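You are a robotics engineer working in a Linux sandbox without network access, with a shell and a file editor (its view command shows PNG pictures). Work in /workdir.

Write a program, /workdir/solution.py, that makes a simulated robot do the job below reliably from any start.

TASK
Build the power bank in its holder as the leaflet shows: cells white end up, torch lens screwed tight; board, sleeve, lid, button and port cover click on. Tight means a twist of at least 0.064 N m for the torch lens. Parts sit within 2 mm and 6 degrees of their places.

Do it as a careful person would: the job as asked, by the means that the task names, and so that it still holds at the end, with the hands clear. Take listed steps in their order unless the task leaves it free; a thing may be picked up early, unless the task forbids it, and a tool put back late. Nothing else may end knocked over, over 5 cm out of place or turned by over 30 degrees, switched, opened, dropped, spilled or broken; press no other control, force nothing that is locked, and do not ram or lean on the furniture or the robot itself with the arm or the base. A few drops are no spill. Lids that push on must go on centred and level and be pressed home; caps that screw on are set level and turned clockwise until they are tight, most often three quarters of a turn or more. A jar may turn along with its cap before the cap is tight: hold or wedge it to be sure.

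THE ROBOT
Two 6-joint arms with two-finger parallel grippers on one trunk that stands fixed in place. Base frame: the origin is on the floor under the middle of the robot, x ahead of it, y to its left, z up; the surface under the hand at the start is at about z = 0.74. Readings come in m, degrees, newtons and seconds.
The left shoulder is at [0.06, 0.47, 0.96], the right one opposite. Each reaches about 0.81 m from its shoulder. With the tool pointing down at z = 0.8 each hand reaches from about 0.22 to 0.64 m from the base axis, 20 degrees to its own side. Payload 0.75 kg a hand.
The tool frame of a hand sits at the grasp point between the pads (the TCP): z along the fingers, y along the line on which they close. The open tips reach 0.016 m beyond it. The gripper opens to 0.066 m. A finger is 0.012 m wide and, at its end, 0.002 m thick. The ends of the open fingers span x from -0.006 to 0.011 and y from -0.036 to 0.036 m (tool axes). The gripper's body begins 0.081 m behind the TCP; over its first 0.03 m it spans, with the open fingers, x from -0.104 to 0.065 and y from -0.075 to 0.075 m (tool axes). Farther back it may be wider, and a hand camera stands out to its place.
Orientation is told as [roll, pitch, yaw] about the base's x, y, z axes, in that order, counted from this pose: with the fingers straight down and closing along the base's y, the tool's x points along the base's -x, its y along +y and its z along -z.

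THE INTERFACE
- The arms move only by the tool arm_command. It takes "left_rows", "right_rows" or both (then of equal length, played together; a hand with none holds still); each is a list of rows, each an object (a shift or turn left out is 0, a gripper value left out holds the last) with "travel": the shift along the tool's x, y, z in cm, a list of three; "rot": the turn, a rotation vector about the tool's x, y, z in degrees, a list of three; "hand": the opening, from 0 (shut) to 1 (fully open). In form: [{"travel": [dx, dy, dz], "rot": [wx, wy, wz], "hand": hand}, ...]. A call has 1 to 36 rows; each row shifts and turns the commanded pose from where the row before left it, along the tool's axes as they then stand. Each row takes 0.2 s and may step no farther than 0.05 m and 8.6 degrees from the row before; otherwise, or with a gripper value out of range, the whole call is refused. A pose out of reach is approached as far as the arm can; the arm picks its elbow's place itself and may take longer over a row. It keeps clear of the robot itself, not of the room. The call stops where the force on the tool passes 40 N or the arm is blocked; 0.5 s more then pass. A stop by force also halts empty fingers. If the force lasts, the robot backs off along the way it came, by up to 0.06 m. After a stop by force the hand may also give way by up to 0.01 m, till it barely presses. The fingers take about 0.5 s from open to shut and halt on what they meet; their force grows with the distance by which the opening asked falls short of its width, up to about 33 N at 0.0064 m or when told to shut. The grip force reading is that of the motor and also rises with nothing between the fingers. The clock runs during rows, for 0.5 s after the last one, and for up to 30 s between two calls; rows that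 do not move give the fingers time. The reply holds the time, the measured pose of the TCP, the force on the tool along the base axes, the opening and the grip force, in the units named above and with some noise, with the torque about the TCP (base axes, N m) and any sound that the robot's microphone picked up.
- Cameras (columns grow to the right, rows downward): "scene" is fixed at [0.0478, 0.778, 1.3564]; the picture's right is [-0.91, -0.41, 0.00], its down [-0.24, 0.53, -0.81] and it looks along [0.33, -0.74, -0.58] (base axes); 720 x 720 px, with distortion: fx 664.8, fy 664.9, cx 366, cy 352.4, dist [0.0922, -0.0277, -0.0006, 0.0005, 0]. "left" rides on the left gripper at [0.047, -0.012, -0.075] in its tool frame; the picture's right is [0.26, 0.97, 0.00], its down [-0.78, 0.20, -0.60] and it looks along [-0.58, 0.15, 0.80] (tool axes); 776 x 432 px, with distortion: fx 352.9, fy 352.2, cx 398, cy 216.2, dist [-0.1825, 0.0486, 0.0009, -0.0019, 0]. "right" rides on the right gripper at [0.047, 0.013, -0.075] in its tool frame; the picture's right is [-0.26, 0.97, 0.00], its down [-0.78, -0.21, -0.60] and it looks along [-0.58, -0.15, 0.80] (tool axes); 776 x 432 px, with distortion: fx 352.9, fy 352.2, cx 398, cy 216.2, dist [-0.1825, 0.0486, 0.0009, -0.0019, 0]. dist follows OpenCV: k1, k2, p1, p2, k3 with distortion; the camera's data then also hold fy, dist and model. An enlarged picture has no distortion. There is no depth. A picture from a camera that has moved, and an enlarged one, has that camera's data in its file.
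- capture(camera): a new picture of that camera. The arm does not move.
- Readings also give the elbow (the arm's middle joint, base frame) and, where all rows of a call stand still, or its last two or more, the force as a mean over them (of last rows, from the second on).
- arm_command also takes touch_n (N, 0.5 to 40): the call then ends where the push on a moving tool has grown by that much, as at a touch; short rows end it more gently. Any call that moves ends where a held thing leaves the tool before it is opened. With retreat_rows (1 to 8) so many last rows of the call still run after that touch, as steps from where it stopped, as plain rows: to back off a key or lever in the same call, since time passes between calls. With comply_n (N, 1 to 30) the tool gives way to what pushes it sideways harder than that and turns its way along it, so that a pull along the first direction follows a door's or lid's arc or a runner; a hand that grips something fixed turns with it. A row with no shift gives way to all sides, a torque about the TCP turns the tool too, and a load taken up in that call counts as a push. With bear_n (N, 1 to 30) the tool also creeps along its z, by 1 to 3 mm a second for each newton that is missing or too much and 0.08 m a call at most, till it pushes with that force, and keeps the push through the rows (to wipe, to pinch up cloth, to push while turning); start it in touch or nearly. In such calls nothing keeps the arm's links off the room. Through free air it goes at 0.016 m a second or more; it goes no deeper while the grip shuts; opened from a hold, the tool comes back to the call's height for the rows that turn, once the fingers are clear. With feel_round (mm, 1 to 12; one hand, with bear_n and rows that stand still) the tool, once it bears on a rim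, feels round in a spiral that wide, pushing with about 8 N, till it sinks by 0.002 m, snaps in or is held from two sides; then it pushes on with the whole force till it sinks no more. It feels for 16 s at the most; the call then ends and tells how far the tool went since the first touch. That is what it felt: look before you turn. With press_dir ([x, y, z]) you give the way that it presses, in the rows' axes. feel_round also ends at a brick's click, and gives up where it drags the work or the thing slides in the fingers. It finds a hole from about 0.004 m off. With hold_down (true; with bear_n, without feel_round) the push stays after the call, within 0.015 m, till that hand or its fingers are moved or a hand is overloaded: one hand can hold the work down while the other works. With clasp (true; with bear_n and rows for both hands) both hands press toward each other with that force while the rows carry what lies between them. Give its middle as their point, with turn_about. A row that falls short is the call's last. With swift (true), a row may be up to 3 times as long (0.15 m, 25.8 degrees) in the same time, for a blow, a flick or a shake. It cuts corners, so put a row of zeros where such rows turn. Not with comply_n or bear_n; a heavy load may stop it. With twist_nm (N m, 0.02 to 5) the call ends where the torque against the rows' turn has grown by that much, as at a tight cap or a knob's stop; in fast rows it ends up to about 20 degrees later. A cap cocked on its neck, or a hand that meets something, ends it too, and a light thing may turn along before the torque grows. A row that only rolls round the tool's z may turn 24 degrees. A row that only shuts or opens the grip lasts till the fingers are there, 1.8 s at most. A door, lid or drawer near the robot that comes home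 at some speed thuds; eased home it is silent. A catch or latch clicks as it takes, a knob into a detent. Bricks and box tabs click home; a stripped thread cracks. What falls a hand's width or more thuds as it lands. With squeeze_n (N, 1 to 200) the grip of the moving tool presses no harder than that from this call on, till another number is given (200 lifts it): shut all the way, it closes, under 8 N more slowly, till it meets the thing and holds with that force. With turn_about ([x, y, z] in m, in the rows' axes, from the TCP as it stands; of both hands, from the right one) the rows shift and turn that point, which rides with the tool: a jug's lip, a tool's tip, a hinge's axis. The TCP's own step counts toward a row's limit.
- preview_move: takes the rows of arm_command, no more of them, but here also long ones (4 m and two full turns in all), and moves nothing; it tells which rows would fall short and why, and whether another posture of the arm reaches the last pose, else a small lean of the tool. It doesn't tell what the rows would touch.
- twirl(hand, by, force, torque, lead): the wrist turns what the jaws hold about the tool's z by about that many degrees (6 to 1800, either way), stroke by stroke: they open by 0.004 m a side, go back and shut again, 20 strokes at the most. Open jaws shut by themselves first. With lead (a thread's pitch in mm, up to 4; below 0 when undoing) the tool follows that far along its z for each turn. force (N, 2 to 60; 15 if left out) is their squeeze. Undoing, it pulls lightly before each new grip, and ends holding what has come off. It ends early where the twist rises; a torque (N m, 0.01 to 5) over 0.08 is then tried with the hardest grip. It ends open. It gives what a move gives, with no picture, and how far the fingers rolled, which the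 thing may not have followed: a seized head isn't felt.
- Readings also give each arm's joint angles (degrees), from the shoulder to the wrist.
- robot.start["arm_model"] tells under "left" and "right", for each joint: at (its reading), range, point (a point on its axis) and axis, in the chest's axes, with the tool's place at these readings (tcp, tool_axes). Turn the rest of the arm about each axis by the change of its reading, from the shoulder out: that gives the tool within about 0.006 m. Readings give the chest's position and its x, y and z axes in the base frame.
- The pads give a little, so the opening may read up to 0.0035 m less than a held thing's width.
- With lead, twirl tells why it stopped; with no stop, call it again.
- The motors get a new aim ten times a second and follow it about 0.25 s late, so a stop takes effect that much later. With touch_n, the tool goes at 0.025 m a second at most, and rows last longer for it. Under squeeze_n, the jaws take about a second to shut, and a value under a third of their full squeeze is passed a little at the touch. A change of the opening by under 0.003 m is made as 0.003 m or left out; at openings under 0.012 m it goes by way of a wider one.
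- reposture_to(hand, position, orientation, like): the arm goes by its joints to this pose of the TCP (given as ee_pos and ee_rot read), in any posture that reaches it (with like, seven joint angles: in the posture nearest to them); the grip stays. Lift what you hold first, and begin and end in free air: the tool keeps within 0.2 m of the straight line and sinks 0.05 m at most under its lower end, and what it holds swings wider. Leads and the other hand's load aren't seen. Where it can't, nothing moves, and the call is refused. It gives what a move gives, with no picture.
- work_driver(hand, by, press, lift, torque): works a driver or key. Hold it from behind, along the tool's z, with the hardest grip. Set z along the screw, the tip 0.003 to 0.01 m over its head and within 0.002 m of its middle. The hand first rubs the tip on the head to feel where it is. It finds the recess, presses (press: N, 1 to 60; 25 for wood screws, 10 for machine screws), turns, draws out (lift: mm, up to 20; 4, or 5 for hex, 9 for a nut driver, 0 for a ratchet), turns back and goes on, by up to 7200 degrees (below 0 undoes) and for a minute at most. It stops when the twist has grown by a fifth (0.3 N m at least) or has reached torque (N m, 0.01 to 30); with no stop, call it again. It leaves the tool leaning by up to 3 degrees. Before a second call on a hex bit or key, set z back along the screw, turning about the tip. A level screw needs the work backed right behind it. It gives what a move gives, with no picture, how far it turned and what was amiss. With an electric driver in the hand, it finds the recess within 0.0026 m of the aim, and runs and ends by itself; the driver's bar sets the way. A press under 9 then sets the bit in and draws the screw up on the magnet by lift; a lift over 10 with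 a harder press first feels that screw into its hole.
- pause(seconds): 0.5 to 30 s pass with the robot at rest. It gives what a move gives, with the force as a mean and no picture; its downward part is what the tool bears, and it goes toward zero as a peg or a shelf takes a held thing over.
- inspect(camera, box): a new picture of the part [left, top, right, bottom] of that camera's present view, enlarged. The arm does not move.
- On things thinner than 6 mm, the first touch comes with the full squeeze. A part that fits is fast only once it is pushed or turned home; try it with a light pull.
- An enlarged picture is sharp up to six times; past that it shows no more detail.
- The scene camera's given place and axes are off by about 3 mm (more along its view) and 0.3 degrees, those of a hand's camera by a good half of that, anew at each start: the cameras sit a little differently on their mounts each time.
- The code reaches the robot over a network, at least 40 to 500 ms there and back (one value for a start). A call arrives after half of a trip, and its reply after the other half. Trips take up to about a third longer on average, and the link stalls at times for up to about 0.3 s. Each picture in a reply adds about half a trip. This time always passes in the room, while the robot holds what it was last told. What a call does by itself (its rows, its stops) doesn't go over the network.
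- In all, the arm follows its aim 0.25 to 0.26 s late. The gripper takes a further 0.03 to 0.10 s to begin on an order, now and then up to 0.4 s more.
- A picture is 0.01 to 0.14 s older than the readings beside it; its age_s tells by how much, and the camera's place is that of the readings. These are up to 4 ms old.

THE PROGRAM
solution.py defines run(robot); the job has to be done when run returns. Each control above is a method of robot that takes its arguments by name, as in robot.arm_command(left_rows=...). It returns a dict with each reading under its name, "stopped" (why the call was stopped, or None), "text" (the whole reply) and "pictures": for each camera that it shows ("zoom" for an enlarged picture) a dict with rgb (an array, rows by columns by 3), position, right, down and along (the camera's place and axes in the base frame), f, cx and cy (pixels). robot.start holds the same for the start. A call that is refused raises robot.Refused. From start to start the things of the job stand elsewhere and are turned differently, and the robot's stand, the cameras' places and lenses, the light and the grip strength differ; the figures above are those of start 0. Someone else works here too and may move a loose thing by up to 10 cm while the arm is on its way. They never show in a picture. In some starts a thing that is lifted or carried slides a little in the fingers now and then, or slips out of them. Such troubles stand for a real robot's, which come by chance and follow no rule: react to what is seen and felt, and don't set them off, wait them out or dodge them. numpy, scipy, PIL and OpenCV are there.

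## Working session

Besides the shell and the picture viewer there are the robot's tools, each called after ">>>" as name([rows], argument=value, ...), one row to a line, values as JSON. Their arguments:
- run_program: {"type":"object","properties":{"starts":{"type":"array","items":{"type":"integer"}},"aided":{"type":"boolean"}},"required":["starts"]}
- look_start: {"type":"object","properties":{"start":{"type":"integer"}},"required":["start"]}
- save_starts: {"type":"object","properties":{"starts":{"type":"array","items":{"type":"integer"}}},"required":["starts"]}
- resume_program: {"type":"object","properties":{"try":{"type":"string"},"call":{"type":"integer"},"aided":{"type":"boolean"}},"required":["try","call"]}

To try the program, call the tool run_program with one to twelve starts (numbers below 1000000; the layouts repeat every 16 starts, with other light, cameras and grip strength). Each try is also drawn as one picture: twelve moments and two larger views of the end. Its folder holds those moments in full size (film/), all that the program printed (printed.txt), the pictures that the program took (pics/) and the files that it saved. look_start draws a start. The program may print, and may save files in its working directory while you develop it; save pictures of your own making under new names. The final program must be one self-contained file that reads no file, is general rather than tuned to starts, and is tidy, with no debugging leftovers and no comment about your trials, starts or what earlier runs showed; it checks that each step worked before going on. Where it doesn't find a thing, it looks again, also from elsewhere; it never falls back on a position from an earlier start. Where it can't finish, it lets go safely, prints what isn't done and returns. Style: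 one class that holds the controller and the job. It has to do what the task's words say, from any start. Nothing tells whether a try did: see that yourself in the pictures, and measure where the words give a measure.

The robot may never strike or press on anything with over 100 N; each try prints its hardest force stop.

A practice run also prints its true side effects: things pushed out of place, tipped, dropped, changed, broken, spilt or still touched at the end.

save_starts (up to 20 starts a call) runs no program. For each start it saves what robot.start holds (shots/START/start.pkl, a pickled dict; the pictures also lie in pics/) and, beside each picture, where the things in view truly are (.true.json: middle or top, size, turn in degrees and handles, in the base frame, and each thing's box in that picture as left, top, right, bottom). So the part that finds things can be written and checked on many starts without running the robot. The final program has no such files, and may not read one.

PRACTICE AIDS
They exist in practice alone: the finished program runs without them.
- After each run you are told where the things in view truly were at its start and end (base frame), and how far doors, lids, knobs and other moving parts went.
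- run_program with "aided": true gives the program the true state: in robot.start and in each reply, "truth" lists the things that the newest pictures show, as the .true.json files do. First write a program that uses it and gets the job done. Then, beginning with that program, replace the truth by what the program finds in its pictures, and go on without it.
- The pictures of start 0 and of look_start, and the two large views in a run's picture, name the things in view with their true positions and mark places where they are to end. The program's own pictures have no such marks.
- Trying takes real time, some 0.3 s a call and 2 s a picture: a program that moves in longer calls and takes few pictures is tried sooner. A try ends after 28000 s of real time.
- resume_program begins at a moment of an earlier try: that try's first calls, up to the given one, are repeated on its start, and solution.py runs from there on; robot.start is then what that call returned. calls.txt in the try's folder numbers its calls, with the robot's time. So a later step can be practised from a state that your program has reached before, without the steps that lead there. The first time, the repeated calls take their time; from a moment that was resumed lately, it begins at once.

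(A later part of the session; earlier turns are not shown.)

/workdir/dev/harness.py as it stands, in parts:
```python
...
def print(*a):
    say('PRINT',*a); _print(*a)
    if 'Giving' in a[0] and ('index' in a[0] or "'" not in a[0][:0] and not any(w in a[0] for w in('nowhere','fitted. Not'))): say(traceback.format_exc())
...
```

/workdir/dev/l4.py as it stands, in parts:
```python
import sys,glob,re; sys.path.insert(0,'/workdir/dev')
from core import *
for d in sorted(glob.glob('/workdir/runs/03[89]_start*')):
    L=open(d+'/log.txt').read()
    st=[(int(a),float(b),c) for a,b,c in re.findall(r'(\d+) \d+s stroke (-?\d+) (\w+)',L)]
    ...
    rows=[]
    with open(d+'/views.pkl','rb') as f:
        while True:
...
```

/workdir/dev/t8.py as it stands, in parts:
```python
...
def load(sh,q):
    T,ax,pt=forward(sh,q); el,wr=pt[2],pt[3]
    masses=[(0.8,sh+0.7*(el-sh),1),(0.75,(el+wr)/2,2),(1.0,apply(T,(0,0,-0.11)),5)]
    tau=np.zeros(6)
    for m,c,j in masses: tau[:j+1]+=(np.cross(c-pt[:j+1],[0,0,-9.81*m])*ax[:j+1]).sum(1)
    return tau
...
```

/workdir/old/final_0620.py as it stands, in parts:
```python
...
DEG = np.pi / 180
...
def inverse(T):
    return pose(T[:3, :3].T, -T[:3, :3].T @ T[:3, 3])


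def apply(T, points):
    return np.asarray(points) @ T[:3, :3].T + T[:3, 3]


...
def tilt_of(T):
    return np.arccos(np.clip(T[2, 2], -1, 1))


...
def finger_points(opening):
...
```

>>> run_program(starts=[172,173,174,175,176,177,178,179,180,181,182,183])

```text
start 172: the program ran to its end; ended at 1377 s after 826 calls; force stops 0; side effects: none; picture: runs/042_start172/film.png
truly, at the start (base frame, m): blue contact plate middle [0.35, -0.075, 0.752], turned -90.0 degrees; deep cell frame middle [0.363, 0.085, 0.752], turned 92.0 degrees; round cell middle [0.507, 0.377, 0.776], turned -90.0 degrees; round cell middle [0.507, 0.341, 0.776], turned -90.0 degrees; round cell middle [0.507, 0.305, 0.776], turned -90.0 degrees; round cell middle [0.558, 0.243, 0.772], turned 38.0 degrees; round cell middle [0.554, 0.074, 0.772], turned 131.0 degrees; round cell middle [0.377, 0.257, 0.772], turned -137.0 degrees; round cell middle [0.469, 0.341, 0.776], turned -90.0 degrees; round cell middle [0.469, 0.305, 0.776], turned -90.0 degrees; round cell middle [0.469, 0.269, 0.776], turned -90.0 degrees; round cell middle [0.369, 0.193, 0.772], turned 174.0 degrees; shallow cell frame middle [0.35, -0.225, 0.746], turned 85.0 degrees; red contact plate middle [0.438, -0.075, 0.756], turned -90.0 degrees; charger board middle [0.526, -0.075, 0.754], turned -90.0 degrees; power bank sleeve middle [0.636, -0.215, 0.781], turned 119.0 degrees
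truly, at the end (base frame, m): power bank sleeve middle [0.478, 0.1, 0.793], turned 90.0 degrees; power bank lid middle [0.478, 0.1, 0.839], turned -90.0 degrees; power button middle [0.478, 0.112, 0.844], turned -112.0 degrees; port cover middle [0.478, 0.065, 0.844], turned -90.0 degrees; torch lens middle [0.478, 0.138, 0.85], turned -125.0 degrees; mended phone middle [0.378, -0.435, 0.748], turned -86.0 degrees; return box left front ear middle [0.379, -0.525, 0.741], turned to -0.0 degrees (shut 90.0, open 0.0); cell rack middle [0.475, 0.308, 0.749], turned -89.0 degrees; travel charger middle [0.508, -0.435, 0.751], turned -98.0 degrees; return box left side middle [0.466, -0.525, 0.741], turned to 0.0 degrees (shut 90.0, open 0.0); display rest middle [0.438, 0.56, 0.745], turned -90.0 degrees; cracked display middle [0.493, 0.598, 0.753], turned -90.0 degrees; return box inner wall middle [0.328, -0.66, 0.741], turned to -0.0 degrees (shut 90.0, open 0.0); return box wall top middle [0.354, -0.66, 0.741], turned to -0.0 degrees (shut 90.0, open 0.0); return box front wall middle [0.381, -0.66, 0.741], turned to -0.0 degrees (shut 90.0, open 0.0); return box left back ear middle [0.551, -0.525, 0.741], turned to 0.0 degrees (shut 90.0, open 0.0)
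truly, parts that move: return box left front ear turns from 90 (shut) to 0 (open) degrees: -0 at the start, -0 to -0 on the way, -0 at the end; return box left side turns from 90 (shut) to 0 (open) degrees: 0 at the start, 0 to 0 on the way, 0 at the end; return box inner wall turns from 90 (shut) to 0 (open) degrees: -0 at the start, -0 to -0 on the way, -0 at the end; return box wall top turns from 90 (shut) to 0 (open) degrees: -0 at the start, -0 to -0 on the way, -0 at the end; return box front wall turns from 90 (shut) to 0 (open) degrees: -0 at the start, -0 to -0 on the way, -0 at the end; return box left back ear turns from 90 (shut) to 0 (open) degrees: 0 at the start, 0 to 0 on the way, 0 at the end
Trying again: the cover isn't where it should be.
The power bank is built.

start 173: the program ran to its end; ended at 1348 s after 811 calls; force stops 0; side effects: none; picture: runs/042_start173/film.png
truly, at the start (base frame, m): blue contact plate middle [0.278, -0.002, 0.752], turned -92.0 degrees; deep cell frame middle [0.297, 0.143, 0.752], turned 23.0 degrees; round cell middle [0.48, 0.477, 0.772], turned 162.0 degrees; round cell middle [0.457, 0.391, 0.776], turned -90.0 degrees; round cell middle [0.457, 0.355, 0.776], turned -90.0 degrees; round cell middle [0.457, 0.319, 0.776], turned -90.0 degrees; round cell middle [0.345, 0.284, 0.772], turned 148.0 degrees; round cell middle [0.263, 0.381, 0.772], turned 139.0 degrees; round cell middle [0.271, 0.321, 0.772], turned -167.0 degrees; round cell middle [0.296, 0.257, 0.772], turned 140.0 degrees; round cell middle [0.419, 0.319, 0.776], turned -90.0 degrees; round cell middle [0.419, 0.283, 0.776], turned -90.0 degrees; shallow cell frame middle [0.31, -0.151, 0.746], turned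 158.0 degrees; red contact plate middle [0.366, -0.005, 0.756], turned -92.0 degrees; charger board middle [0.431, 0.007, 0.752], turned -98.0 degrees; power bank sleeve middle [0.478, -0.246, 0.781], turned -138.0 degrees
truly, at the end (base frame, m): power bank sleeve middle [0.428, 0.15, 0.793], turned -90.0 degrees; power bank lid middle [0.428, 0.15, 0.839], turned -90.0 degrees; power button middle [0.428, 0.162, 0.844], turned 56.0 degrees; port cover middle [0.428, 0.115, 0.844], turned -90.0 degrees; torch lens middle [0.428, 0.188, 0.85], turned -89.0 degrees; mended phone middle [0.328, -0.385, 0.748], turned -86.0 degrees; return box left front ear middle [0.329, -0.475, 0.741], turned to -0.0 degrees (shut 90.0, open 0.0); cell rack middle [0.432, 0.357, 0.749], turned -90.0 degrees; return box left side middle [0.416, -0.475, 0.741], turned to 0.0 degrees (shut 90.0, open 0.0); travel charger middle [0.458, -0.385, 0.751], turned -98.0 degrees; return box left back ear middle [0.501, -0.475, 0.741], turned to 0.0 degrees (shut 90.0, open 0.0); return box front wall middle [0.331, -0.61, 0.741], turned to -0.0 degrees (shut 90.0, open 0.0); return box wall top middle [0.304, -0.61, 0.741], turned to -0.0 degrees (shut 90.0, open 0.0); return box inner wall middle [0.278, -0.61, 0.741], turned to -0.0 degrees (shut 90.0, open 0.0); display rest middle [0.388, 0.61, 0.745], turned -90.0 degrees; return box middle [0.416, -0.61, 0.741], turned -90.0 degrees
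truly, parts that move: return box left front ear turns from 90 (shut) to 0 (open) degrees: -0 at the start, -0 to -0 on the way, -0 at the end; return box left side turns from 90 (shut) to 0 (open) degrees: 0 at the start, 0 to 0 on the way, 0 at the end; return box left back ear turns from 90 (shut) to 0 (open) degrees: 0 at the start, 0 to 0 on the way, 0 at the end; return box front wall turns from 90 (shut) to 0 (open) degrees: -0 at the start, -0 to -0 on the way, -0 at the end; return box wall top turns from 90 (shut) to 0 (open) degrees: -0 at the start, -0 to -0 on the way, -0 at the end; return box inner wall turns from 90 (shut) to 0 (open) degrees: -0 at the start, -0 to -0 on the way, -0 at the end
Trying again: the cover isn't where it should be.
Trying again: the cell slipped in the fingers.
The power bank is built.

start 174: the program ran to its end; ended at 1521 s after 795 calls; force stops 0; side effects: none; picture: runs/042_start174/film.png
truly, at the start (base frame, m): blue contact plate middle [0.28, -0.102, 0.752], turned -91.0 degrees; deep cell frame middle [0.285, 0.243, 0.752], turned -163.0 degrees; round cell middle [0.457, 0.327, 0.776], turned -90.0 degrees; round cell middle [0.457, 0.291, 0.776], turned -90.0 degrees; round cell middle [0.457, 0.255, 0.776], turned -90.0 degrees; round cell middle [0.512, 0.205, 0.772], turned 58.0 degrees; round cell middle [0.498, 0.003, 0.772], turned -147.0 degrees; round cell middle [0.328, 0.357, 0.772], turned 7.0 degrees; round cell middle [0.373, 0.242, 0.772], turned -110.0 degrees; round cell middle [0.419, 0.255, 0.776], turned -90.0 degrees; round cell middle [0.419, 0.219, 0.776], turned -90.0 degrees; round cell middle [0.291, 0.104, 0.772], turned 172.0 degrees; shallow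 cell frame middle [0.301, -0.257, 0.746], turned 158.0 degrees; red contact plate middle [0.368, -0.104, 0.756], turned -91.0 degrees; charger board middle [0.456, -0.106, 0.754], turned -91.0 degrees; power bank sleeve middle [0.571, -0.291, 0.781], turned -78.0 degrees
truly, at the end (base frame, m): power bank sleeve middle [0.428, 0.05, 0.793], turned -90.0 degrees; power bank lid middle [0.428, 0.05, 0.839], turned -90.0 degrees; power button middle [0.428, 0.062, 0.844], turned 169.0 degrees; port cover middle [0.428, 0.015, 0.844], turned -90.0 degrees; torch lens middle [0.428, 0.088, 0.85], turned 116.0 degrees; mended phone middle [0.328, -0.485, 0.748], turned -86.0 degrees; display rest middle [0.388, 0.51, 0.745], turned -90.0 degrees; travel charger middle [0.458, -0.485, 0.751], turned -98.0 degrees; return box left front ear middle [0.329, -0.575, 0.741], turned to -0.0 degrees (shut 90.0, open 0.0); cracked display middle [0.443, 0.548, 0.753], turned -90.0 degrees; cell rack middle [0.429, 0.258, 0.749], turned -90.0 degrees; return box left side middle [0.416, -0.575, 0.741], turned to 0.0 degrees (shut 90.0, open 0.0); return box left back ear middle [0.501, -0.575, 0.741], turned to 0.0 degrees (shut 90.0, open 0.0); keypad middle [0.393, 0.67, 0.771], turned -90.0 degrees; front cover middle [0.418, 0.67, 0.768], turned -90.0 degrees; new display middle [0.439, 0.67, 0.768], turned -90.0 degrees
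truly, parts that move: return box left front ear turns from 90 (shut) to 0 (open) degrees: -0 at the start, -0 to -0 on the way, -0 at the end; return box left side turns from 90 (shut) to 0 (open) degrees: 0 at the start, 0 to 0 on the way, 0 at the end; return box left back ear turns from 90 (shut) to 0 (open) degrees: 0 at the start, 0 to 0 on the way, 0 at the end
Trying again: the cell slipped in the fingers.
Trying again: the lens isn't where it should be.
Trying again: the cover isn't where it should be.
The power bank is built.

start 175: the program ran to its end; ended at 1504 s after 758 calls; force stops 0; side effects: none; picture: runs/042_start175/film.png
truly, at the start (base frame, m): blue contact plate middle [0.399, -0.13, 0.752], turned -91.0 degrees; deep cell frame middle [0.422, 0.188, 0.752], turned 167.0 degrees; round cell middle [0.461, 0.324, 0.772], turned 37.0 degrees; round cell middle [0.557, 0.291, 0.776], turned -90.0 degrees; round cell middle [0.557, 0.255, 0.776], turned -90.0 degrees; round cell middle [0.557, 0.219, 0.776], turned -90.0 degrees; round cell middle [0.602, 0.141, 0.772], turned 113.0 degrees; round cell middle [0.622, 0.375, 0.772], turned 106.0 degrees; round cell middle [0.519, 0.291, 0.776], turned -90.0 degrees; round cell middle [0.519, 0.255, 0.776], turned -90.0 degrees; round cell middle [0.519, 0.219, 0.776], turned -90.0 degrees; round cell middle [0.41, 0.045, 0.772], turned 83.0 degrees; shallow cell frame middle [0.362, -0.275, 0.746], turned -90.0 degrees; red contact plate middle [0.487, -0.131, 0.756], turned -91.0 degrees; charger board middle [0.683, -0.339, 0.747], turned 77.0 degrees; power bank sleeve middle [0.568, -0.309, 0.781], turned -81.0 degrees
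truly, at the end (base frame, m): power bank sleeve middle [0.528, 0.05, 0.793], turned -90.0 degrees; power bank lid middle [0.528, 0.05, 0.839], turned -90.0 degrees; power button middle [0.528, 0.062, 0.844], turned 140.0 degrees; port cover middle [0.528, 0.015, 0.844], turned -89.0 degrees; torch lens middle [0.528, 0.088, 0.85], turned 94.0 degrees; mended phone middle [0.428, -0.485, 0.748], turned -86.0 degrees; display rest middle [0.488, 0.51, 0.745], turned -90.0 degrees; return box left front ear middle [0.429, -0.575, 0.741], turned to -0.0 degrees (shut 90.0, open 0.0); travel charger middle [0.558, -0.485, 0.751], turned -98.0 degrees; cell rack middle [0.532, 0.257, 0.749], turned -91.0 degrees; cracked display middle [0.543, 0.548, 0.753], turned -90.0 degrees; return box left side middle [0.516, -0.575, 0.741], turned to 0.0 degrees (shut 90.0, open 0.0); keypad middle [0.493, 0.67, 0.771], turned -90.0 degrees; return box inner wall middle [0.378, -0.71, 0.741], turned to -0.0 degrees (shut 90.0, open 0.0); return box wall top middle [0.404, -0.71, 0.741], turned to -0.0 degrees (shut 90.0, open 0.0); front cover middle [0.518, 0.67, 0.768], turned -90.0 degrees
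truly, parts that move: return box left front ear turns from 90 (shut) to 0 (open) degrees: -0 at the start, -0 to -0 on the way, -0 at the end; return box left side turns from 90 (shut) to 0 (open) degrees: 0 at the start, 0 to 0 on the way, 0 at the end; return box inner wall turns from 90 (shut) to 0 (open) degrees: -0 at the start, -0 to -0 on the way, -0 at the end; return box wall top turns from 90 (shut) to 0 (open) degrees: -0 at the start, -0 to -0 on the way, -0 at the end
The power bank is built.

start 176: the program ran to its end; ended at 1370 s after 810 calls; force stops 0; side effects: none; picture: runs/042_start176/film.png
truly, at the start (base frame, m): blue contact plate middle [0.34, -0.058, 0.752], turned -89.0 degrees; deep cell frame middle [0.35, 0.19, 0.752], turned -177.0 degrees; round cell middle [0.535, 0.416, 0.776], turned -88.0 degrees; round cell middle [0.536, 0.38, 0.776], turned -88.0 degrees; round cell middle [0.537, 0.344, 0.776], turned -88.0 degrees; round cell middle [0.538, 0.308, 0.776], turned -88.0 degrees; round cell middle [0.55, 0.151, 0.772], turned 78.0 degrees; round cell middle [0.347, 0.423, 0.772], turned -90.0 degrees; round cell middle [0.356, 0.298, 0.772], turned 173.0 degrees; round cell middle [0.499, 0.343, 0.776], turned -88.0 degrees; round cell middle [0.5, 0.307, 0.776], turned -88.0 degrees; round cell middle [0.378, 0.129, 0.772], turned 15.0 degrees; shallow cell frame middle [0.323, -0.335, 0.746], turned -71.0 degrees; red contact plate middle [0.428, -0.056, 0.756], turned -89.0 degrees; charger board middle [0.516, -0.054, 0.754], turned -89.0 degrees; power bank sleeve middle [0.536, -0.285, 0.781], turned 13.0 degrees
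truly, at the end (base frame, m): power bank sleeve middle [0.478, 0.1, 0.793], turned 90.0 degrees; power bank lid middle [0.478, 0.1, 0.839], turned -90.0 degrees; power button middle [0.478, 0.113, 0.846], turned -121.0 degrees; port cover middle [0.478, 0.065, 0.844], turned 90.0 degrees; torch lens middle [0.478, 0.138, 0.85], turned -94.0 degrees; mended phone middle [0.378, -0.435, 0.748], turned -86.0 degrees; return box left front ear middle [0.379, -0.525, 0.741], turned to -0.0 degrees (shut 90.0, open 0.0); travel charger middle [0.508, -0.435, 0.751], turned -98.0 degrees; return box left side middle [0.466, -0.525, 0.741], turned to 0.0 degrees (shut 90.0, open 0.0); display rest middle [0.438, 0.56, 0.745], turned -90.0 degrees; cell rack middle [0.512, 0.344, 0.749], turned -89.0 degrees; cracked display middle [0.493, 0.598, 0.753], turned -90.0 degrees; return box inner wall middle [0.328, -0.66, 0.741], turned to -0.0 degrees (shut 90.0, open 0.0); return box wall top middle [0.354, -0.66, 0.741], turned to -0.0 degrees (shut 90.0, open 0.0); return box left back ear middle [0.551, -0.525, 0.741], turned to 0.0 degrees (shut 90.0, open 0.0); return box front wall middle [0.381, -0.66, 0.741], turned to -0.0 degrees (shut 90.0, open 0.0)
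truly, parts that move: return box left front ear turns from 90 (shut) to 0 (open) degrees: -0 at the start, -0 to -0 on the way, -0 at the end; return box left side turns from 90 (shut) to 0 (open) degrees: 0 at the start, 0 to 0 on the way, 0 at the end; return box inner wall turns from 90 (shut) to 0 (open) degrees: -0 at the start, -0 to -0 on the way, -0 at the end; return box wall top turns from 90 (shut) to 0 (open) degrees: -0 at the start, -0 to -0 on the way, -0 at the end; return box left back ear turns from 90 (shut) to 0 (open) degrees: 0 at the start, 0 to 0 on the way, 0 at the end; return box front wall turns from 90 (shut) to 0 (open) degrees: -0 at the start, -0 to -0 on the way, -0 at the end
Trying again: the board is held too askew to reach its place.
Trying again: the cover isn't where it should be.
The power bank is built.

start 177: the program ran to its end; ended at 1524 s after 838 calls; force stops 0; side effects: none; picture: runs/042_start177/film.png
truly, at the start (base frame, m): blue contact plate middle [0.401, -0.06, 0.752], turned -94.0 degrees; deep cell frame middle [0.407, 0.142, 0.752], turned -98.0 degrees; round cell middle [0.557, 0.377, 0.776], turned -90.0 degrees; round cell middle [0.557, 0.341, 0.776], turned -90.0 degrees; round cell middle [0.557, 0.305, 0.776], turned -90.0 degrees; round cell middle [0.557, 0.269, 0.776], turned -90.0 degrees; round cell middle [0.588, 0.192, 0.772], turned 165.0 degrees; round cell middle [0.419, 0.412, 0.772], turned 161.0 degrees; round cell middle [0.458, 0.241, 0.772], turned -157.0 degrees; round cell middle [0.519, 0.305, 0.776], turned -90.0 degrees; round cell middle [0.519, 0.269, 0.776], turned -90.0 degrees; round cell middle [0.519, 0.233, 0.776], turned -90.0 degrees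; shallow cell frame middle [0.442, -0.353, 0.746], turned 15.0 degrees; red contact plate middle [0.489, -0.066, 0.756], turned -94.0 degrees; charger board middle [0.709, -0.255, 0.747], turned 106.0 degrees; power bank sleeve middle [0.576, -0.25, 0.781], turned -75.0 degrees
truly, at the end (base frame, m): power bank sleeve middle [0.528, 0.1, 0.793], turned -90.0 degrees; power bank lid middle [0.528, 0.1, 0.839], turned -90.0 degrees; power button middle [0.528, 0.112, 0.844], turned 79.0 degrees; port cover middle [0.528, 0.065, 0.844], turned 89.0 degrees; torch lens middle [0.528, 0.138, 0.85], turned -115.0 degrees; mended phone middle [0.428, -0.435, 0.748], turned -86.0 degrees; return box left front ear middle [0.429, -0.525, 0.741], turned to -0.0 degrees (shut 90.0, open 0.0); cell rack middle [0.528, 0.306, 0.749], turned -91.0 degrees; display rest middle [0.488, 0.56, 0.745], turned -90.0 degrees; return box left side middle [0.516, -0.525, 0.741], turned to 0.0 degrees (shut 90.0, open 0.0); travel charger middle [0.558, -0.435, 0.751], turned -98.0 degrees; return box inner wall middle [0.378, -0.66, 0.741], turned to -0.0 degrees (shut 90.0, open 0.0); return box wall top middle [0.404, -0.66, 0.741], turned to -0.0 degrees (shut 90.0, open 0.0); return box front wall middle [0.431, -0.66, 0.741], turned to -0.0 degrees (shut 90.0, open 0.0); return box left back ear middle [0.601, -0.525, 0.741], turned to 0.0 degrees (shut 90.0, open 0.0); return box middle [0.516, -0.66, 0.741], turned -90.0 degrees
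truly, parts that move: return box left front ear turns from 90 (shut) to 0 (open) degrees: -0 at the start, -0 to -0 on the way, -0 at the end; return box left side turns from 90 (shut) to 0 (open) degrees: 0 at the start, 0 to 0 on the way, 0 at the end; return box inner wall turns from 90 (shut) to 0 (open) degrees: -0 at the start, -0 to -0 on the way, -0 at the end; return box wall top turns from 90 (shut) to 0 (open) degrees: -0 at the start, -0 to -0 on the way, -0 at the end; return box front wall turns from 90 (shut) to 0 (open) degrees: -0 at the start, -0 to -0 on the way, -0 at the end; return box left back ear turns from 90 (shut) to 0 (open) degrees: 0 at the start, 0 to 0 on the way, 0 at the end
The power bank is built.

start 178: the program ran to its end; ended at 1390 s after 762 calls; force stops 0; side effects: none; picture: runs/042_start178/film.png
truly, at the start (base frame, m): blue contact plate middle [0.3, -0.075, 0.752], turned -90.0 degrees; deep cell frame middle [0.345, 0.075, 0.752], turned -75.0 degrees; round cell middle [0.441, 0.39, 0.776], turned -87.0 degrees; round cell middle [0.443, 0.354, 0.776], turned -87.0 degrees; round cell middle [0.445, 0.318, 0.776], turned -87.0 degrees; round cell middle [0.447, 0.282, 0.776], turned -87.0 degrees; round cell middle [0.499, 0.211, 0.772], turned 57.0 degrees; round cell middle [0.278, 0.304, 0.772], turned 49.0 degrees; round cell middle [0.405, 0.352, 0.776], turned -87.0 degrees; round cell middle [0.407, 0.316, 0.776], turned -87.0 degrees; round cell middle [0.409, 0.28, 0.776], turned -87.0 degrees; round cell middle [0.359, 0.185, 0.772], turned -136.0 degrees; shallow cell frame middle [0.337, -0.236, 0.746], turned 96.0 degrees; red contact plate middle [0.388, -0.075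, 0.756], turned -90.0 degrees; charger board middle [0.486, -0.133, 0.752], turned -62.0 degrees; power bank sleeve middle [0.552, -0.269, 0.781], turned -87.0 degrees
truly, at the end (base frame, m): power bank sleeve middle [0.428, 0.1, 0.793], turned -90.0 degrees; power bank lid middle [0.428, 0.1, 0.839], turned -90.0 degrees; power button middle [0.428, 0.112, 0.844], turned 96.0 degrees; port cover middle [0.428, 0.065, 0.844], turned 90.0 degrees; torch lens middle [0.428, 0.138, 0.85], turned -101.0 degrees; mended phone middle [0.328, -0.435, 0.748], turned -86.0 degrees; cell rack middle [0.415, 0.32, 0.749], turned -88.0 degrees; return box left front ear middle [0.329, -0.525, 0.741], turned to -0.0 degrees (shut 90.0, open 0.0); travel charger middle [0.458, -0.435, 0.751], turned -98.0 degrees; return box left side middle [0.416, -0.525, 0.741], turned to 0.0 degrees (shut 90.0, open 0.0); display rest middle [0.388, 0.56, 0.745], turned -90.0 degrees; cracked display middle [0.443, 0.598, 0.753], turned -90.0 degrees; return box left back ear middle [0.501, -0.525, 0.741], turned to 0.0 degrees (shut 90.0, open 0.0); return box front wall middle [0.331, -0.66, 0.741], turned to -0.0 degrees (shut 90.0, open 0.0); return box wall top middle [0.304, -0.66, 0.741], turned to -0.0 degrees (shut 90.0, open 0.0); return box inner wall middle [0.278, -0.66, 0.741], turned to -0.0 degrees (shut 90.0, open 0.0)
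truly, parts that move: return box left front ear turns from 90 (shut) to 0 (open) degrees: -0 at the start, -0 to -0 on the way, -0 at the end; return box left side turns from 90 (shut) to 0 (open) degrees: 0 at the start, 0 to 0 on the way, 0 at the end; return box left back ear turns from 90 (shut) to 0 (open) degrees: 0 at the start, 0 to 0 on the way, 0 at the end; return box front wall turns from 90 (shut) to 0 (open) degrees: -0 at the start, -0 to -0 on the way, -0 at the end; return box wall top turns from 90 (shut) to 0 (open) degrees: -0 at the start, -0 to -0 on the way, -0 at the end; return box inner wall turns from 90 (shut) to 0 (open) degrees: -0 at the start, -0 to -0 on the way, -0 at the end
The power bank is built.

start 179: the program ran to its end; ended at 1281 s after 789 calls; force stops 0; side effects: none; picture: runs/042_start179/film.png
truly, at the start (base frame, m): blue contact plate middle [0.335, -0.127, 0.752], turned -83.0 degrees; deep cell frame middle [0.363, 0.258, 0.752], turned -174.0 degrees; round cell middle [0.485, 0.394, 0.772], turned 17.0 degrees; round cell middle [0.507, 0.291, 0.776], turned -90.0 degrees; round cell middle [0.507, 0.255, 0.776], turned -90.0 degrees; round cell middle [0.507, 0.219, 0.776], turned -90.0 degrees; round cell middle [0.543, 0.14, 0.772], turned 117.0 degrees; round cell middle [0.469, 0.327, 0.776], turned -90.0 degrees; round cell middle [0.469, 0.291, 0.776], turned -90.0 degrees; round cell middle [0.469, 0.255, 0.776], turned -90.0 degrees; round cell middle [0.469, 0.219, 0.776], turned -90.0 degrees; round cell middle [0.396, 0.066, 0.772], turned 110.0 degrees; shallow cell frame middle [0.348, -0.319, 0.746], turned 114.0 degrees; red contact plate middle [0.422,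 -0.116, 0.756], turned -83.0 degrees; charger board middle [0.486, -0.129, 0.752], turned 109.0 degrees; power bank sleeve middle [0.628, -0.261, 0.781], turned -90.0 degrees
truly, at the end (base frame, m): power bank sleeve middle [0.478, 0.05, 0.793], turned -90.0 degrees; power bank lid middle [0.478, 0.05, 0.839], turned -90.0 degrees; power button middle [0.478, 0.062, 0.844], turned -51.0 degrees; port cover middle [0.478, 0.015, 0.844], turned -90.0 degrees; torch lens middle [0.478, 0.088, 0.85], turned -104.0 degrees; mended phone middle [0.378, -0.485, 0.748], turned -86.0 degrees; display rest middle [0.438, 0.51, 0.745], turned -90.0 degrees; return box left front ear middle [0.379, -0.575, 0.741], turned to -0.0 degrees (shut 90.0, open 0.0); travel charger middle [0.508, -0.485, 0.751], turned -98.0 degrees; cell rack middle [0.475, 0.26, 0.749], turned -90.0 degrees; cracked display middle [0.493, 0.548, 0.753], turned -90.0 degrees; return box left side middle [0.466, -0.575, 0.741], turned to 0.0 degrees (shut 90.0, open 0.0); keypad middle [0.443, 0.67, 0.771], turned -90.0 degrees; front cover middle [0.468, 0.67, 0.768], turned -90.0 degrees; return box left back ear middle [0.551, -0.575, 0.741], turned to 0.0 degrees (shut 90.0, open 0.0); new display middle [0.489, 0.67, 0.768], turned -90.0 degrees
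truly, parts that move: return box left front ear turns from 90 (shut) to 0 (open) degrees: -0 at the start, -0 to -0 on the way, -0 at the end; return box left side turns from 90 (shut) to 0 (open) degrees: 0 at the start, 0 to 0 on the way, 0 at the end; return box left back ear turns from 90 (shut) to 0 (open) degrees: 0 at the start, 0 to 0 on the way, 0 at the end
Trying again: the cell slipped in the fingers.
Trying again: the board slipped in the fingers.
The power bank is built.

start 180: the program ran to its end; ended at 1528 s after 757 calls; force stops 0; side effects: none; picture: runs/042_start180/film.png
truly, at the start (base frame, m): blue contact plate middle [0.377, -0.16, 0.752], turned -89.0 degrees; deep cell frame middle [0.424, -0.013, 0.752], turned 133.0 degrees; round cell middle [0.579, 0.263, 0.776], turned -91.0 degrees; round cell middle [0.579, 0.227, 0.776], turned -91.0 degrees; round cell middle [0.578, 0.191, 0.776], turned -91.0 degrees; round cell middle [0.578, 0.155, 0.776], turned -91.0 degrees; round cell middle [0.599, 0.055, 0.772], turned -38.0 degrees; round cell middle [0.393, 0.201, 0.772], turned -138.0 degrees; round cell middle [0.363, 0.247, 0.772], turned -24.0 degrees; round cell middle [0.54, 0.191, 0.776], turned -91.0 degrees; round cell middle [0.54, 0.155, 0.776], turned -91.0 degrees; round cell middle [0.469, 0.124, 0.772], turned 18.0 degrees; shallow cell frame middle [0.408, -0.366, 0.746], turned 68.0 degrees; red contact plate middle [0.465, -0.159, 0.756], turned -89.0 degrees; charger board middle [0.711, -0.322, 0.747], turned 72.0 degrees; power bank sleeve middle [0.574, -0.345, 0.781], turned -95.0 degrees
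truly, at the end (base frame, m): power bank sleeve middle [0.528, 0.0, 0.793], turned -90.0 degrees; power bank lid middle [0.528, 0.0, 0.839], turned -90.0 degrees; power button middle [0.528, 0.012, 0.844], turned 5.0 degrees; port cover middle [0.528, -0.035, 0.844], turned 91.0 degrees; torch lens middle [0.527, 0.038, 0.85], turned 67.0 degrees; mended phone middle [0.428, -0.535, 0.748], turned -86.0 degrees; display rest middle [0.488, 0.46, 0.745], turned -90.0 degrees; cracked display middle [0.543, 0.498, 0.753], turned -90.0 degrees; return box left front ear middle [0.429, -0.625, 0.741], turned to -0.0 degrees (shut 90.0, open 0.0); keypad middle [0.493, 0.62, 0.771], turned -90.0 degrees; travel charger middle [0.558, -0.535, 0.751], turned -98.0 degrees; front cover middle [0.518, 0.62, 0.768], turned -90.0 degrees; new display middle [0.539, 0.62, 0.768], turned -90.0 degrees; display bezel middle [0.543, 0.62, 0.769], turned -90.0 degrees; plate rest middle [0.465, -0.159, 0.745], turned -89.0 degrees; return box left side middle [0.516, -0.625, 0.741], turned to 0.0 degrees (shut 90.0, open 0.0)
truly, parts that move: return box left front ear turns from 90 (shut) to 0 (open) degrees: -0 at the start, -0 to -0 on the way, -0 at the end; return box left side turns from 90 (shut) to 0 (open) degrees: 0 at the start, 0 to 0 on the way, 0 at the end
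Trying again: the shallow isn't where it should be.
The power bank is built.

start 181: the program ran to its end; ended at 1310 s after 790 calls; force stops 0; side effects: none; picture: runs/042_start181/film.png
truly, at the start (base frame, m): blue contact plate middle [0.38, -0.025, 0.752], turned -93.0 degrees; deep cell frame middle [0.435, 0.125, 0.752], turned -90.0 degrees; round cell middle [0.56, 0.421, 0.776], turned -88.0 degrees; round cell middle [0.561, 0.385, 0.776], turned -88.0 degrees; round cell middle [0.562, 0.349, 0.776], turned -88.0 degrees; round cell middle [0.611, 0.321, 0.772], turned -161.0 degrees; round cell middle [0.601, 0.208, 0.772], turned -85.0 degrees; round cell middle [0.464, 0.314, 0.772], turned -121.0 degrees; round cell middle [0.36, 0.28, 0.772], turned -112.0 degrees; round cell middle [0.524, 0.348, 0.776], turned -88.0 degrees; round cell middle [0.525, 0.312, 0.776], turned -88.0 degrees; round cell middle [0.442, 0.229, 0.772], turned 80.0 degrees; shallow cell frame middle [0.408, -0.186, 0.746], turned -120.0 degrees; red contact plate middle [0.468, -0.03, 0.756], turned -93.0 degrees; charger board middle [0.59, 0.11, 0.747], turned 84.0 degrees; power bank sleeve middle [0.679, -0.2, 0.781], turned -161.0 degrees
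truly, at the end (base frame, m): power bank sleeve middle [0.528, 0.15, 0.793], turned 90.0 degrees; power bank lid middle [0.528, 0.15, 0.839], turned -90.0 degrees; power button middle [0.528, 0.162, 0.844], turned 140.0 degrees; port cover middle [0.528, 0.115, 0.844], turned 90.0 degrees; torch lens middle [0.528, 0.188, 0.85], turned -117.0 degrees; mended phone middle [0.428, -0.385, 0.748], turned -86.0 degrees; return box left front ear middle [0.429, -0.475, 0.741], turned to -0.0 degrees (shut 90.0, open 0.0); return box inner wall middle [0.378, -0.61, 0.741], turned to -0.0 degrees (shut 90.0, open 0.0); cell rack middle [0.534, 0.349, 0.749], turned -88.0 degrees; return box left side middle [0.516, -0.475, 0.741], turned to 0.0 degrees (shut 90.0, open 0.0); return box wall top middle [0.404, -0.61, 0.741], turned to -0.0 degrees (shut 90.0, open 0.0); return box front wall middle [0.431, -0.61, 0.741], turned to -0.0 degrees (shut 90.0, open 0.0); travel charger middle [0.558, -0.385, 0.751], turned -98.0 degrees; display rest middle [0.488, 0.61, 0.745], turned -90.0 degrees; return box middle [0.516, -0.61, 0.741], turned -90.0 degrees; return box left back ear middle [0.601, -0.475, 0.741], turned to 0.0 degrees (shut 90.0, open 0.0)
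truly, parts that move: return box left front ear turns from 90 (shut) to 0 (open) degrees: -0 at the start, -0 to -0 on the way, -0 at the end; return box inner wall turns from 90 (shut) to 0 (open) degrees: -0 at the start, -0 to -0 on the way, -0 at the end; return box left side turns from 90 (shut) to 0 (open) degrees: 0 at the start, 0 to 0 on the way, 0 at the end; return box wall top turns from 90 (shut) to 0 (open) degrees: -0 at the start, -0 to -0 on the way, -0 at the end; return box front wall turns from 90 (shut) to 0 (open) degrees: -0 at the start, -0 to -0 on the way, -0 at the end; return box left back ear turns from 90 (shut) to 0 (open) degrees: 0 at the start, 0 to 0 on the way, 0 at the end
The power bank is built.

start 182: the program ran to its end; ended at 1605 s after 839 calls; force stops 0; side effects: none; picture: runs/042_start182/film.png
truly, at the start (base frame, m): blue contact plate middle [0.358, -0.076, 0.752], turned -86.0 degrees; deep cell frame middle [0.37, 0.14, 0.752], turned 28.0 degrees; round cell middle [0.5, 0.37, 0.776], turned -93.0 degrees; round cell middle [0.498, 0.334, 0.776], turned -93.0 degrees; round cell middle [0.496, 0.298, 0.776], turned -93.0 degrees; round cell middle [0.558, 0.23, 0.772], turned -78.0 degrees; round cell middle [0.546, 0.173, 0.772], turned 139.0 degrees; round cell middle [0.485, 0.427, 0.772], turned -19.0 degrees; round cell middle [0.321, 0.256, 0.772], turned 12.0 degrees; round cell middle [0.458, 0.301, 0.776], turned -93.0 degrees; round cell middle [0.456, 0.265, 0.776], turned -93.0 degrees; round cell middle [0.345, 0.061, 0.772], turned -179.0 degrees; shallow cell frame middle [0.372, -0.229, 0.746], turned 18.0 degrees; red contact plate middle [0.445, -0.07,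 0.756], turned -86.0 degrees; charger board middle [0.533, -0.064, 0.754], turned -86.0 degrees; power bank sleeve middle [0.622, -0.255, 0.781], turned 105.0 degrees
truly, at the end (base frame, m): power bank sleeve middle [0.478, 0.1, 0.793], turned -90.0 degrees; power bank lid middle [0.478, 0.1, 0.839], turned -90.0 degrees; power button middle [0.478, 0.112, 0.844], turned 130.0 degrees; port cover middle [0.478, 0.065, 0.844], turned 90.0 degrees; torch lens middle [0.478, 0.138, 0.85], turned 154.0 degrees; mended phone middle [0.378, -0.435, 0.748], turned -86.0 degrees; return box left front ear middle [0.379, -0.525, 0.741], turned to -0.0 degrees (shut 90.0, open 0.0); travel charger middle [0.508, -0.435, 0.751], turned -98.0 degrees; cell rack middle [0.464, 0.304, 0.749], turned -95.0 degrees; return box left side middle [0.466, -0.525, 0.741], turned to 0.0 degrees (shut 90.0, open 0.0); display rest middle [0.438, 0.56, 0.745], turned -90.0 degrees; cracked display middle [0.493, 0.598, 0.753], turned -90.0 degrees; return box inner wall middle [0.328, -0.66, 0.741], turned to -0.0 degrees (shut 90.0, open 0.0); return box wall top middle [0.354, -0.66, 0.741], turned to -0.0 degrees (shut 90.0, open 0.0); return box left back ear middle [0.551, -0.525, 0.741], turned to 0.0 degrees (shut 90.0, open 0.0); return box front wall middle [0.381, -0.66, 0.741], turned to -0.0 degrees (shut 90.0, open 0.0)
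truly, parts that move: return box left front ear turns from 90 (shut) to 0 (open) degrees: -0 at the start, -0 to -0 on the way, -0 at the end; return box left side turns from 90 (shut) to 0 (open) degrees: 0 at the start, 0 to 0 on the way, 0 at the end; return box inner wall turns from 90 (shut) to 0 (open) degrees: -0 at the start, -0 to -0 on the way, -0 at the end; return box wall top turns from 90 (shut) to 0 (open) degrees: -0 at the start, -0 to -0 on the way, -0 at the end; return box left back ear turns from 90 (shut) to 0 (open) degrees: 0 at the start, 0 to 0 on the way, 0 at the end; return box front wall turns from 90 (shut) to 0 (open) degrees: -0 at the start, -0 to -0 on the way, -0 at the end
Trying again: the cell slipped in the fingers.
Trying again: the cell slipped in the fingers.
Trying again: the sleeve slipped in the fingers.
Trying again: the lens isn't where it should be.
The power bank is built.

start 183: the program ran to its end; ended at 1930 s after 1019 calls; force stops 0; side effects: none; picture: runs/042_start183/film.png
truly, at the start (base frame, m): blue contact plate middle [0.456, -0.14, 0.752], turned -90.0 degrees; deep cell frame middle [0.469, 0.1, 0.752], turned -29.0 degrees; round cell middle [0.607, 0.327, 0.776], turned -90.0 degrees; round cell middle [0.607, 0.291, 0.776], turned -90.0 degrees; round cell middle [0.607, 0.255, 0.776], turned -90.0 degrees; round cell middle [0.607, 0.219, 0.776], turned -90.0 degrees; round cell middle [0.659, 0.185, 0.772], turned -157.0 degrees; round cell middle [0.493, 0.254, 0.772], turned -18.0 degrees; round cell middle [0.569, 0.291, 0.776], turned -90.0 degrees; round cell middle [0.569, 0.255, 0.776], turned -90.0 degrees; round cell middle [0.569, 0.219, 0.776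], turned -90.0 degrees; round cell middle [0.569, 0.183, 0.776], turned -90.0 degrees; shallow cell frame middle [0.452, -0.376, 0.746], turned 133.0 degrees; red contact plate middle [0.544, -0.14, 0.756], turned -90.0 degrees; charger board middle [0.632, -0.14, 0.754], turned -90.0 degrees; power bank sleeve middle [0.579, -0.298, 0.781], turned 176.0 degrees
truly, at the end (base frame, m): power bank sleeve middle [0.578, 0.05, 0.793], turned -90.0 degrees; power bank lid middle [0.578, 0.05, 0.839], turned -90.0 degrees; power button middle [0.578, 0.062, 0.844], turned -71.0 degrees; port cover middle [0.578, 0.015, 0.844], turned 89.0 degrees; torch lens middle [0.578, 0.088, 0.85], turned 66.0 degrees; mended phone middle [0.478, -0.485, 0.748], turned -86.0 degrees; return box left front ear middle [0.479, -0.575, 0.741], turned to -0.0 degrees (shut 90.0, open 0.0); display rest middle [0.538, 0.51, 0.745], turned -90.0 degrees; travel charger middle [0.608, -0.485, 0.751], turned -98.0 degrees; cell rack middle [0.578, 0.259, 0.749], turned -91.0 degrees; cracked display middle [0.593, 0.548, 0.753], turned -90.0 degrees; return box left side middle [0.566, -0.575, 0.741], turned to 0.0 degrees (shut 90.0, open 0.0); keypad middle [0.543, 0.67, 0.771], turned -90.0 degrees; return box inner wall middle [0.428, -0.71, 0.741], turned to -0.0 degrees (shut 90.0, open 0.0); return box wall top middle [0.454, -0.71, 0.741], turned to -0.0 degrees (shut 90.0, open 0.0); front cover middle [0.568, 0.67, 0.768], turned -90.0 degrees
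truly, parts that move: return box left front ear turns from 90 (shut) to 0 (open) degrees: -0 at the start, -0 to -0 on the way, -0 at the end; return box left side turns from 90 (shut) to 0 (open) degrees: 0 at the start, 0 to 0 on the way, 0 at the end; return box inner wall turns from 90 (shut) to 0 (open) degrees: -0 at the start, -0 to -0 on the way, -0 at the end; return box wall top turns from 90 (shut) to 0 (open) degrees: -0 at the start, -0 to -0 on the way, -0 at the end
The power bank is built.
```

```bash
cd /workdir; tail -32 runs/042_start176/calls.txt | tr '\n' ';'; echo; ls dev/*.py | tr '\n' ' '; cat > dev/btn.py <<'E'
import sys,pickle,glob,re,numpy as np
sys.path.insert(0,'/workdir'); sys.path.insert(0,'/workdir/dev')
exec(open('/workdir/old/final_0620.py').read())
for d in sorted(glob.glob('/workdir/runs/038_*')+glob.glob('/workdir/runs/039_*')+glob.glob('/workdir/runs/041_*')):
    log=open(d+'/log.txt').read()
    if 'attach button' not in log: continue
    tail=log[log.rindex('attach button'):]
    ev=' '.join(re.findall(r"(?:\d+ \['heard: \w+|push \d+|\d+ \d+s REL)",tail)).replace("['heard: ",'')
    vs=[]
    with open(d+'/views.pkl','rb') as f:
        while True:
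            try: vs.append(pickle.load(f))
            except EOFError: break
    held=[v for v in vs if any(k=='button' and h for k,_,_,h in v[5])]
    n,arm,cam,w,mount,things=held[-1]
    tool=cam@inverse(mount); P={k:T for k,T,_,_ in things}
    pts=apply(tool,finger_points(w))
    tipb=apply(inverse(P['button']),pts)[:,2].min()*1000
    tipl=apply(inverse(P['lid']),pts)[:,2].min()*1000-16
    rel=inverse(P['lid'])@P['button']
    lean=np.degrees(np.arccos(-tool[2,2]))
    print(d[-12:],n,'lean %2.0f tip over foot %.1f over lid %.1f  button %s tilt %.1f'%(lean,tipb,tipl,np.round(rel[:3,3]*1000-(-12,0,12),1),tilt_of(rel)/DEG),ev[:110])
E
python3 dev/btn.py
```

```text
779 1322.2 s arm_command;780 1323.8 s arm_command;781 1323.8 s capture;782 1325.2 s reposture_to;783 1328.4 s arm_command;784 1328.5 s capture;785 1329.8 s reposture_to;786 1336.3 s arm_command;787 1336.3 s capture;788 1338.0 s arm_command;789 1338.1 s capture;790 1339.6 s arm_command;791 1339.6 s capture;792 1341.5 s arm_command;793 1343.3 s arm_command;794 1344.6 s arm_command;795 1346.0 s arm_command;796 1346.1 s capture;797 1347.0 s reposture_to;798 1353.6 s arm_command;799 1353.6 s capture;800 1354.9 s arm_command;801 1355.0 s capture;802 1356.9 s arm_command;803 1358.1 s arm_command;804 1359.0 s arm_command;805 1359.1 s capture;806 1360.7 s arm_command;807 1362.1 s arm_command;808 1362.2 s capture;809 1363.0 s reposture_to;810 1370.2 s arm_command;
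dev/ba.py dev/bot.py dev/cap.py dev/core.py dev/dims.py dev/drop.py dev/drop2.py dev/drop3.py dev/dry.py dev/e2.py dev/e3.py dev/e4.py dev/e5.py dev/e6.py dev/e7.py dev/e8.py dev/e9.py dev/ed.py dev/f1.py dev/h1.py dev/harness.py dev/hid.py dev/k1.py dev/k10.py dev/k11.py dev/k12.py dev/k13.py dev/k14.py dev/k15.py dev/k16.py dev/k17.py dev/k18.py dev/k19.py dev/k2.py dev/k20.py dev/k21.py dev/k22.py dev/k23.py dev/k24.py dev/k25.py dev/k26.py dev/k27.py dev/k28.py dev/k29.py dev/k3.py dev/k30.py dev/k31.py dev/k32.py dev/k33.py dev/k34.py dev/k35.py dev/k4.py dev/k5.py dev/k6.py dev/k7.py dev/k8.py dev/k9.py dev/kin.py dev/l1.py dev/l2.py dev/l3.py dev/l4.py dev/late.py dev/lensx.py dev/lib.py dev/mont.py dev/offline.py dev/ortho.py dev/p1.py dev/p2.py dev/p3.py dev/p4.py dev/p5.py dev/p6.py dev/p7.py dev/plot.py dev/probe.py dev/q1.py dev/q2.py dev/r1.py dev/r10.py dev/r2.py dev/r3.py dev/r4.py dev/r5.py dev/r6.py dev/r7.py dev/r8.py dev/r9.py dev/rect.py dev/replay.py dev/s1.py dev/seed1.py dev/shapes2.py dev/shapes_dev.py dev/show.py dev/t1.py dev/t2.py dev/t3.py dev/t4.py dev/t5.py dev/t6.py dev/t7.py dev/t8.py dev/tape.py dev/v1.py dev/v10.py dev/v11.py dev/v12.py dev/v13.py dev/v2.py dev/v3.py dev/v4.py dev/v5.py dev/v6.py dev/v7.py dev/v8.py dev/v9.py dev/x1.py dev/x2.py dev/x3.py dev/x4.py dev/y1.py dev/z1.py 038_start136 800 lean 16 tip over foot 4.6 over lid 12.2  button [-0.3  2.4 11.6] tilt 0.4 push 26 802 snap 806 1395s REL
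038_start137 944 lean 47 tip over foot 6.2 over lid 10.7  button [-0.7 -0.6  8.6] tilt 0.3 push 26 949 snap 953 1697s REL
038_start138 879 lean 24 tip over foot 4.2 over lid 1.3  button [ 0.2 -0.2  1.2] tilt 0.3 push 26 877 snap 878 pop 880 snap push 26 898 1928s REL
038_start140 710 lean  0 tip over foot 4.1 over lid 10.6  button [-0.8 -0.7 10.4] tilt 0.8 push 26 712 snap 716 1210s REL
038_start141 742 lean  0 tip over foot 4.9 over lid 11.0  button [-0.2  0.2 10.2] tilt 0.1 push 26 745 snap 749 1293s REL
038_start142 706 lean  1 tip over foot 4.0 over lid 9.5  button [-0.4 -0.8  9.4] tilt 0.3 push 26 708 snap 712 1239s REL
038_start143 855 lean 16 tip over foot 3.1 over lid 6.2  button [-1.1  0.1  7.1] tilt 0.4 push 26 857 snap 861 1576s REL
038_start144 928 lean  1 tip over foot 2.5 over lid -0.2  button [-0.4 -0.3  1.3] tilt 0.2 push 26 929 snap push 26 945 1595s REL
038_start145 899 lean  8 tip over foot 3.3 over lid 0.1  button [-0.3 -0.3  0.8] tilt 0.2 push 26 push 26 902 1778s REL push 26 910 snap
038_start146 798 lean  0 tip over foot 3.1 over lid 9.7  button [-0.4 -0.3 10.5] tilt 0.7 push 26 800 snap 804 1323s REL
038_start147 730 lean  8 tip over foot 2.8 over lid 7.5  button [-1.5  1.4  8.7] tilt 0.3 push 26 732 snap 736 1251s REL
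039_start148 790 lean 23 tip over foot 2.4 over lid 6.7  button [-0.2 -0.9  8.5] tilt 3.1 792 snap push 9 796 1422s REL
039_start149 824 lean  1 tip over foot 4.1 over lid 11.2  button [ 0.2  0.2 11.1] tilt 0.3 push 9 827 snap 831 1582s REL
039_start150 792 lean  0 tip over foot 5.4 over lid 12.1  button [-0.3  0.7 10.6] tilt 0.2 push 9 795 snap 798 1350s REL
039_start151 1099 lean 39 tip over foot 3.4 over lid 8.5  button [-0.6 -0.7  9.1] tilt 0.5 push 9 push 9 1101 snap 1105 1992s REL
039_start152 785 lean 16 tip over foot 2.2 over lid -0.9  button [-0.4  0.6  0.9] tilt 0.8 push 9 788 1542s REL push 26 798 snap
039_start153 712 lean 48 tip over foot 4.2 over lid 7.8  button [-1.5 -1.3  7.6] tilt 0.1 push 9 716 snap 720 1250s REL
039_start154 828 lean 24 tip over foot 3.6 over lid 1.4  button [0.3 0.2 1.8] tilt 0.4 push 9 831 1636s REL push 26 838 snap
039_start155 779 lean 15 tip over foot 3.1 over lid 7.6  button [-1.6  0.2  8.5] tilt 0.1 push 9 783 snap 787 1330s REL
039_start156 766 lean  1 tip over foot 3.5 over lid 12.1  button [ 1.8  1.1 12.7] tilt 0.3 push 9 768 snap 772 1336s REL
039_start157 840 lean  0 tip over foot 5.8 over lid 10.2  button [-1.1  0.2  8.5] tilt 0.2 push 9 842 snap 846 1426s REL
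039_start158 799 lean  1 tip over foot 2.0 over lid 1.2  button [-1.3 -0.9  3.2] tilt 0.4 push 9 push 9 push 9 push 9 push 9 push 9 push 9 push 9 push 9 push 9 802 1257s REL push 26 811 snap
039_start159 814 lean 16 tip over foot 3.4 over lid 11.4  button [ 0. -0. 12.] tilt 0.2 816 snap 819 1645s REL
041_start160 733 lean  0 tip over foot 4.4 over lid 8.9  button [-0.9 -0.4  8.5] tilt 0.2 push 9 735 snap 739 1241s REL
041_start161 887 lean  8 tip over foot 3.3 over lid 0.1  button [-0.  -0.3  0.8] tilt 0.5 push 9 890 1875s REL push 26 898 snap
041_start162 1003 lean  0 tip over foot 3.5 over lid 0.5  button [-0.5 -0.1  1. ] tilt 0.4 push 9 1004 snap 1006 1852s REL
041_start163 854 lean  8 tip over foot 4.1 over lid 10.1  button [ 0.3  1.4 10. ] tilt 0.4 push 9 856 snap 860 1512s REL
041_start165 776 lean  1 tip over foot 3.5 over lid 9.7  button [ 0.3 -1.4 10.2] tilt 0.4 push 9 778 snap 782 1409s REL
041_start166 703 lean  0 tip over foot 4.2 over lid 11.8  button [-0.4  0.5 11.6] tilt 0.7 push 9 705 snap 709 1417s REL
041_start167 942 lean 40 tip over foot 1.7 over lid 0.8  button [-0.6  0.4  3.2] tilt 1.1 push 9 945 1903s REL push 26 956 snap
041_start168 711 lean 16 tip over foot 4.1 over lid 6.6  button [0.6 1.6 6.5] tilt 0.5 push 9 713 snap 717 1320s REL
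041_start169 761 lean 46 tip over foot 4.0 over lid 0.6  button [-1.4 -0.8  0.7] tilt 0.6 push 9 764 1305s REL push 26 775 snap
041_start170 829 lean 24 tip over foot 3.3 over lid 0.7  button [ 0.4 -0.1  1.5] tilt 0.6 push 9 push 9 832 1647s REL push 26 839 snap
041_start171 817 lean 14 tip over foot 2.7 over lid 8.0  button [-0.6 -2.   9.3] tilt 0.3 push 9 push 9 820 snap 823 1548s REL
```

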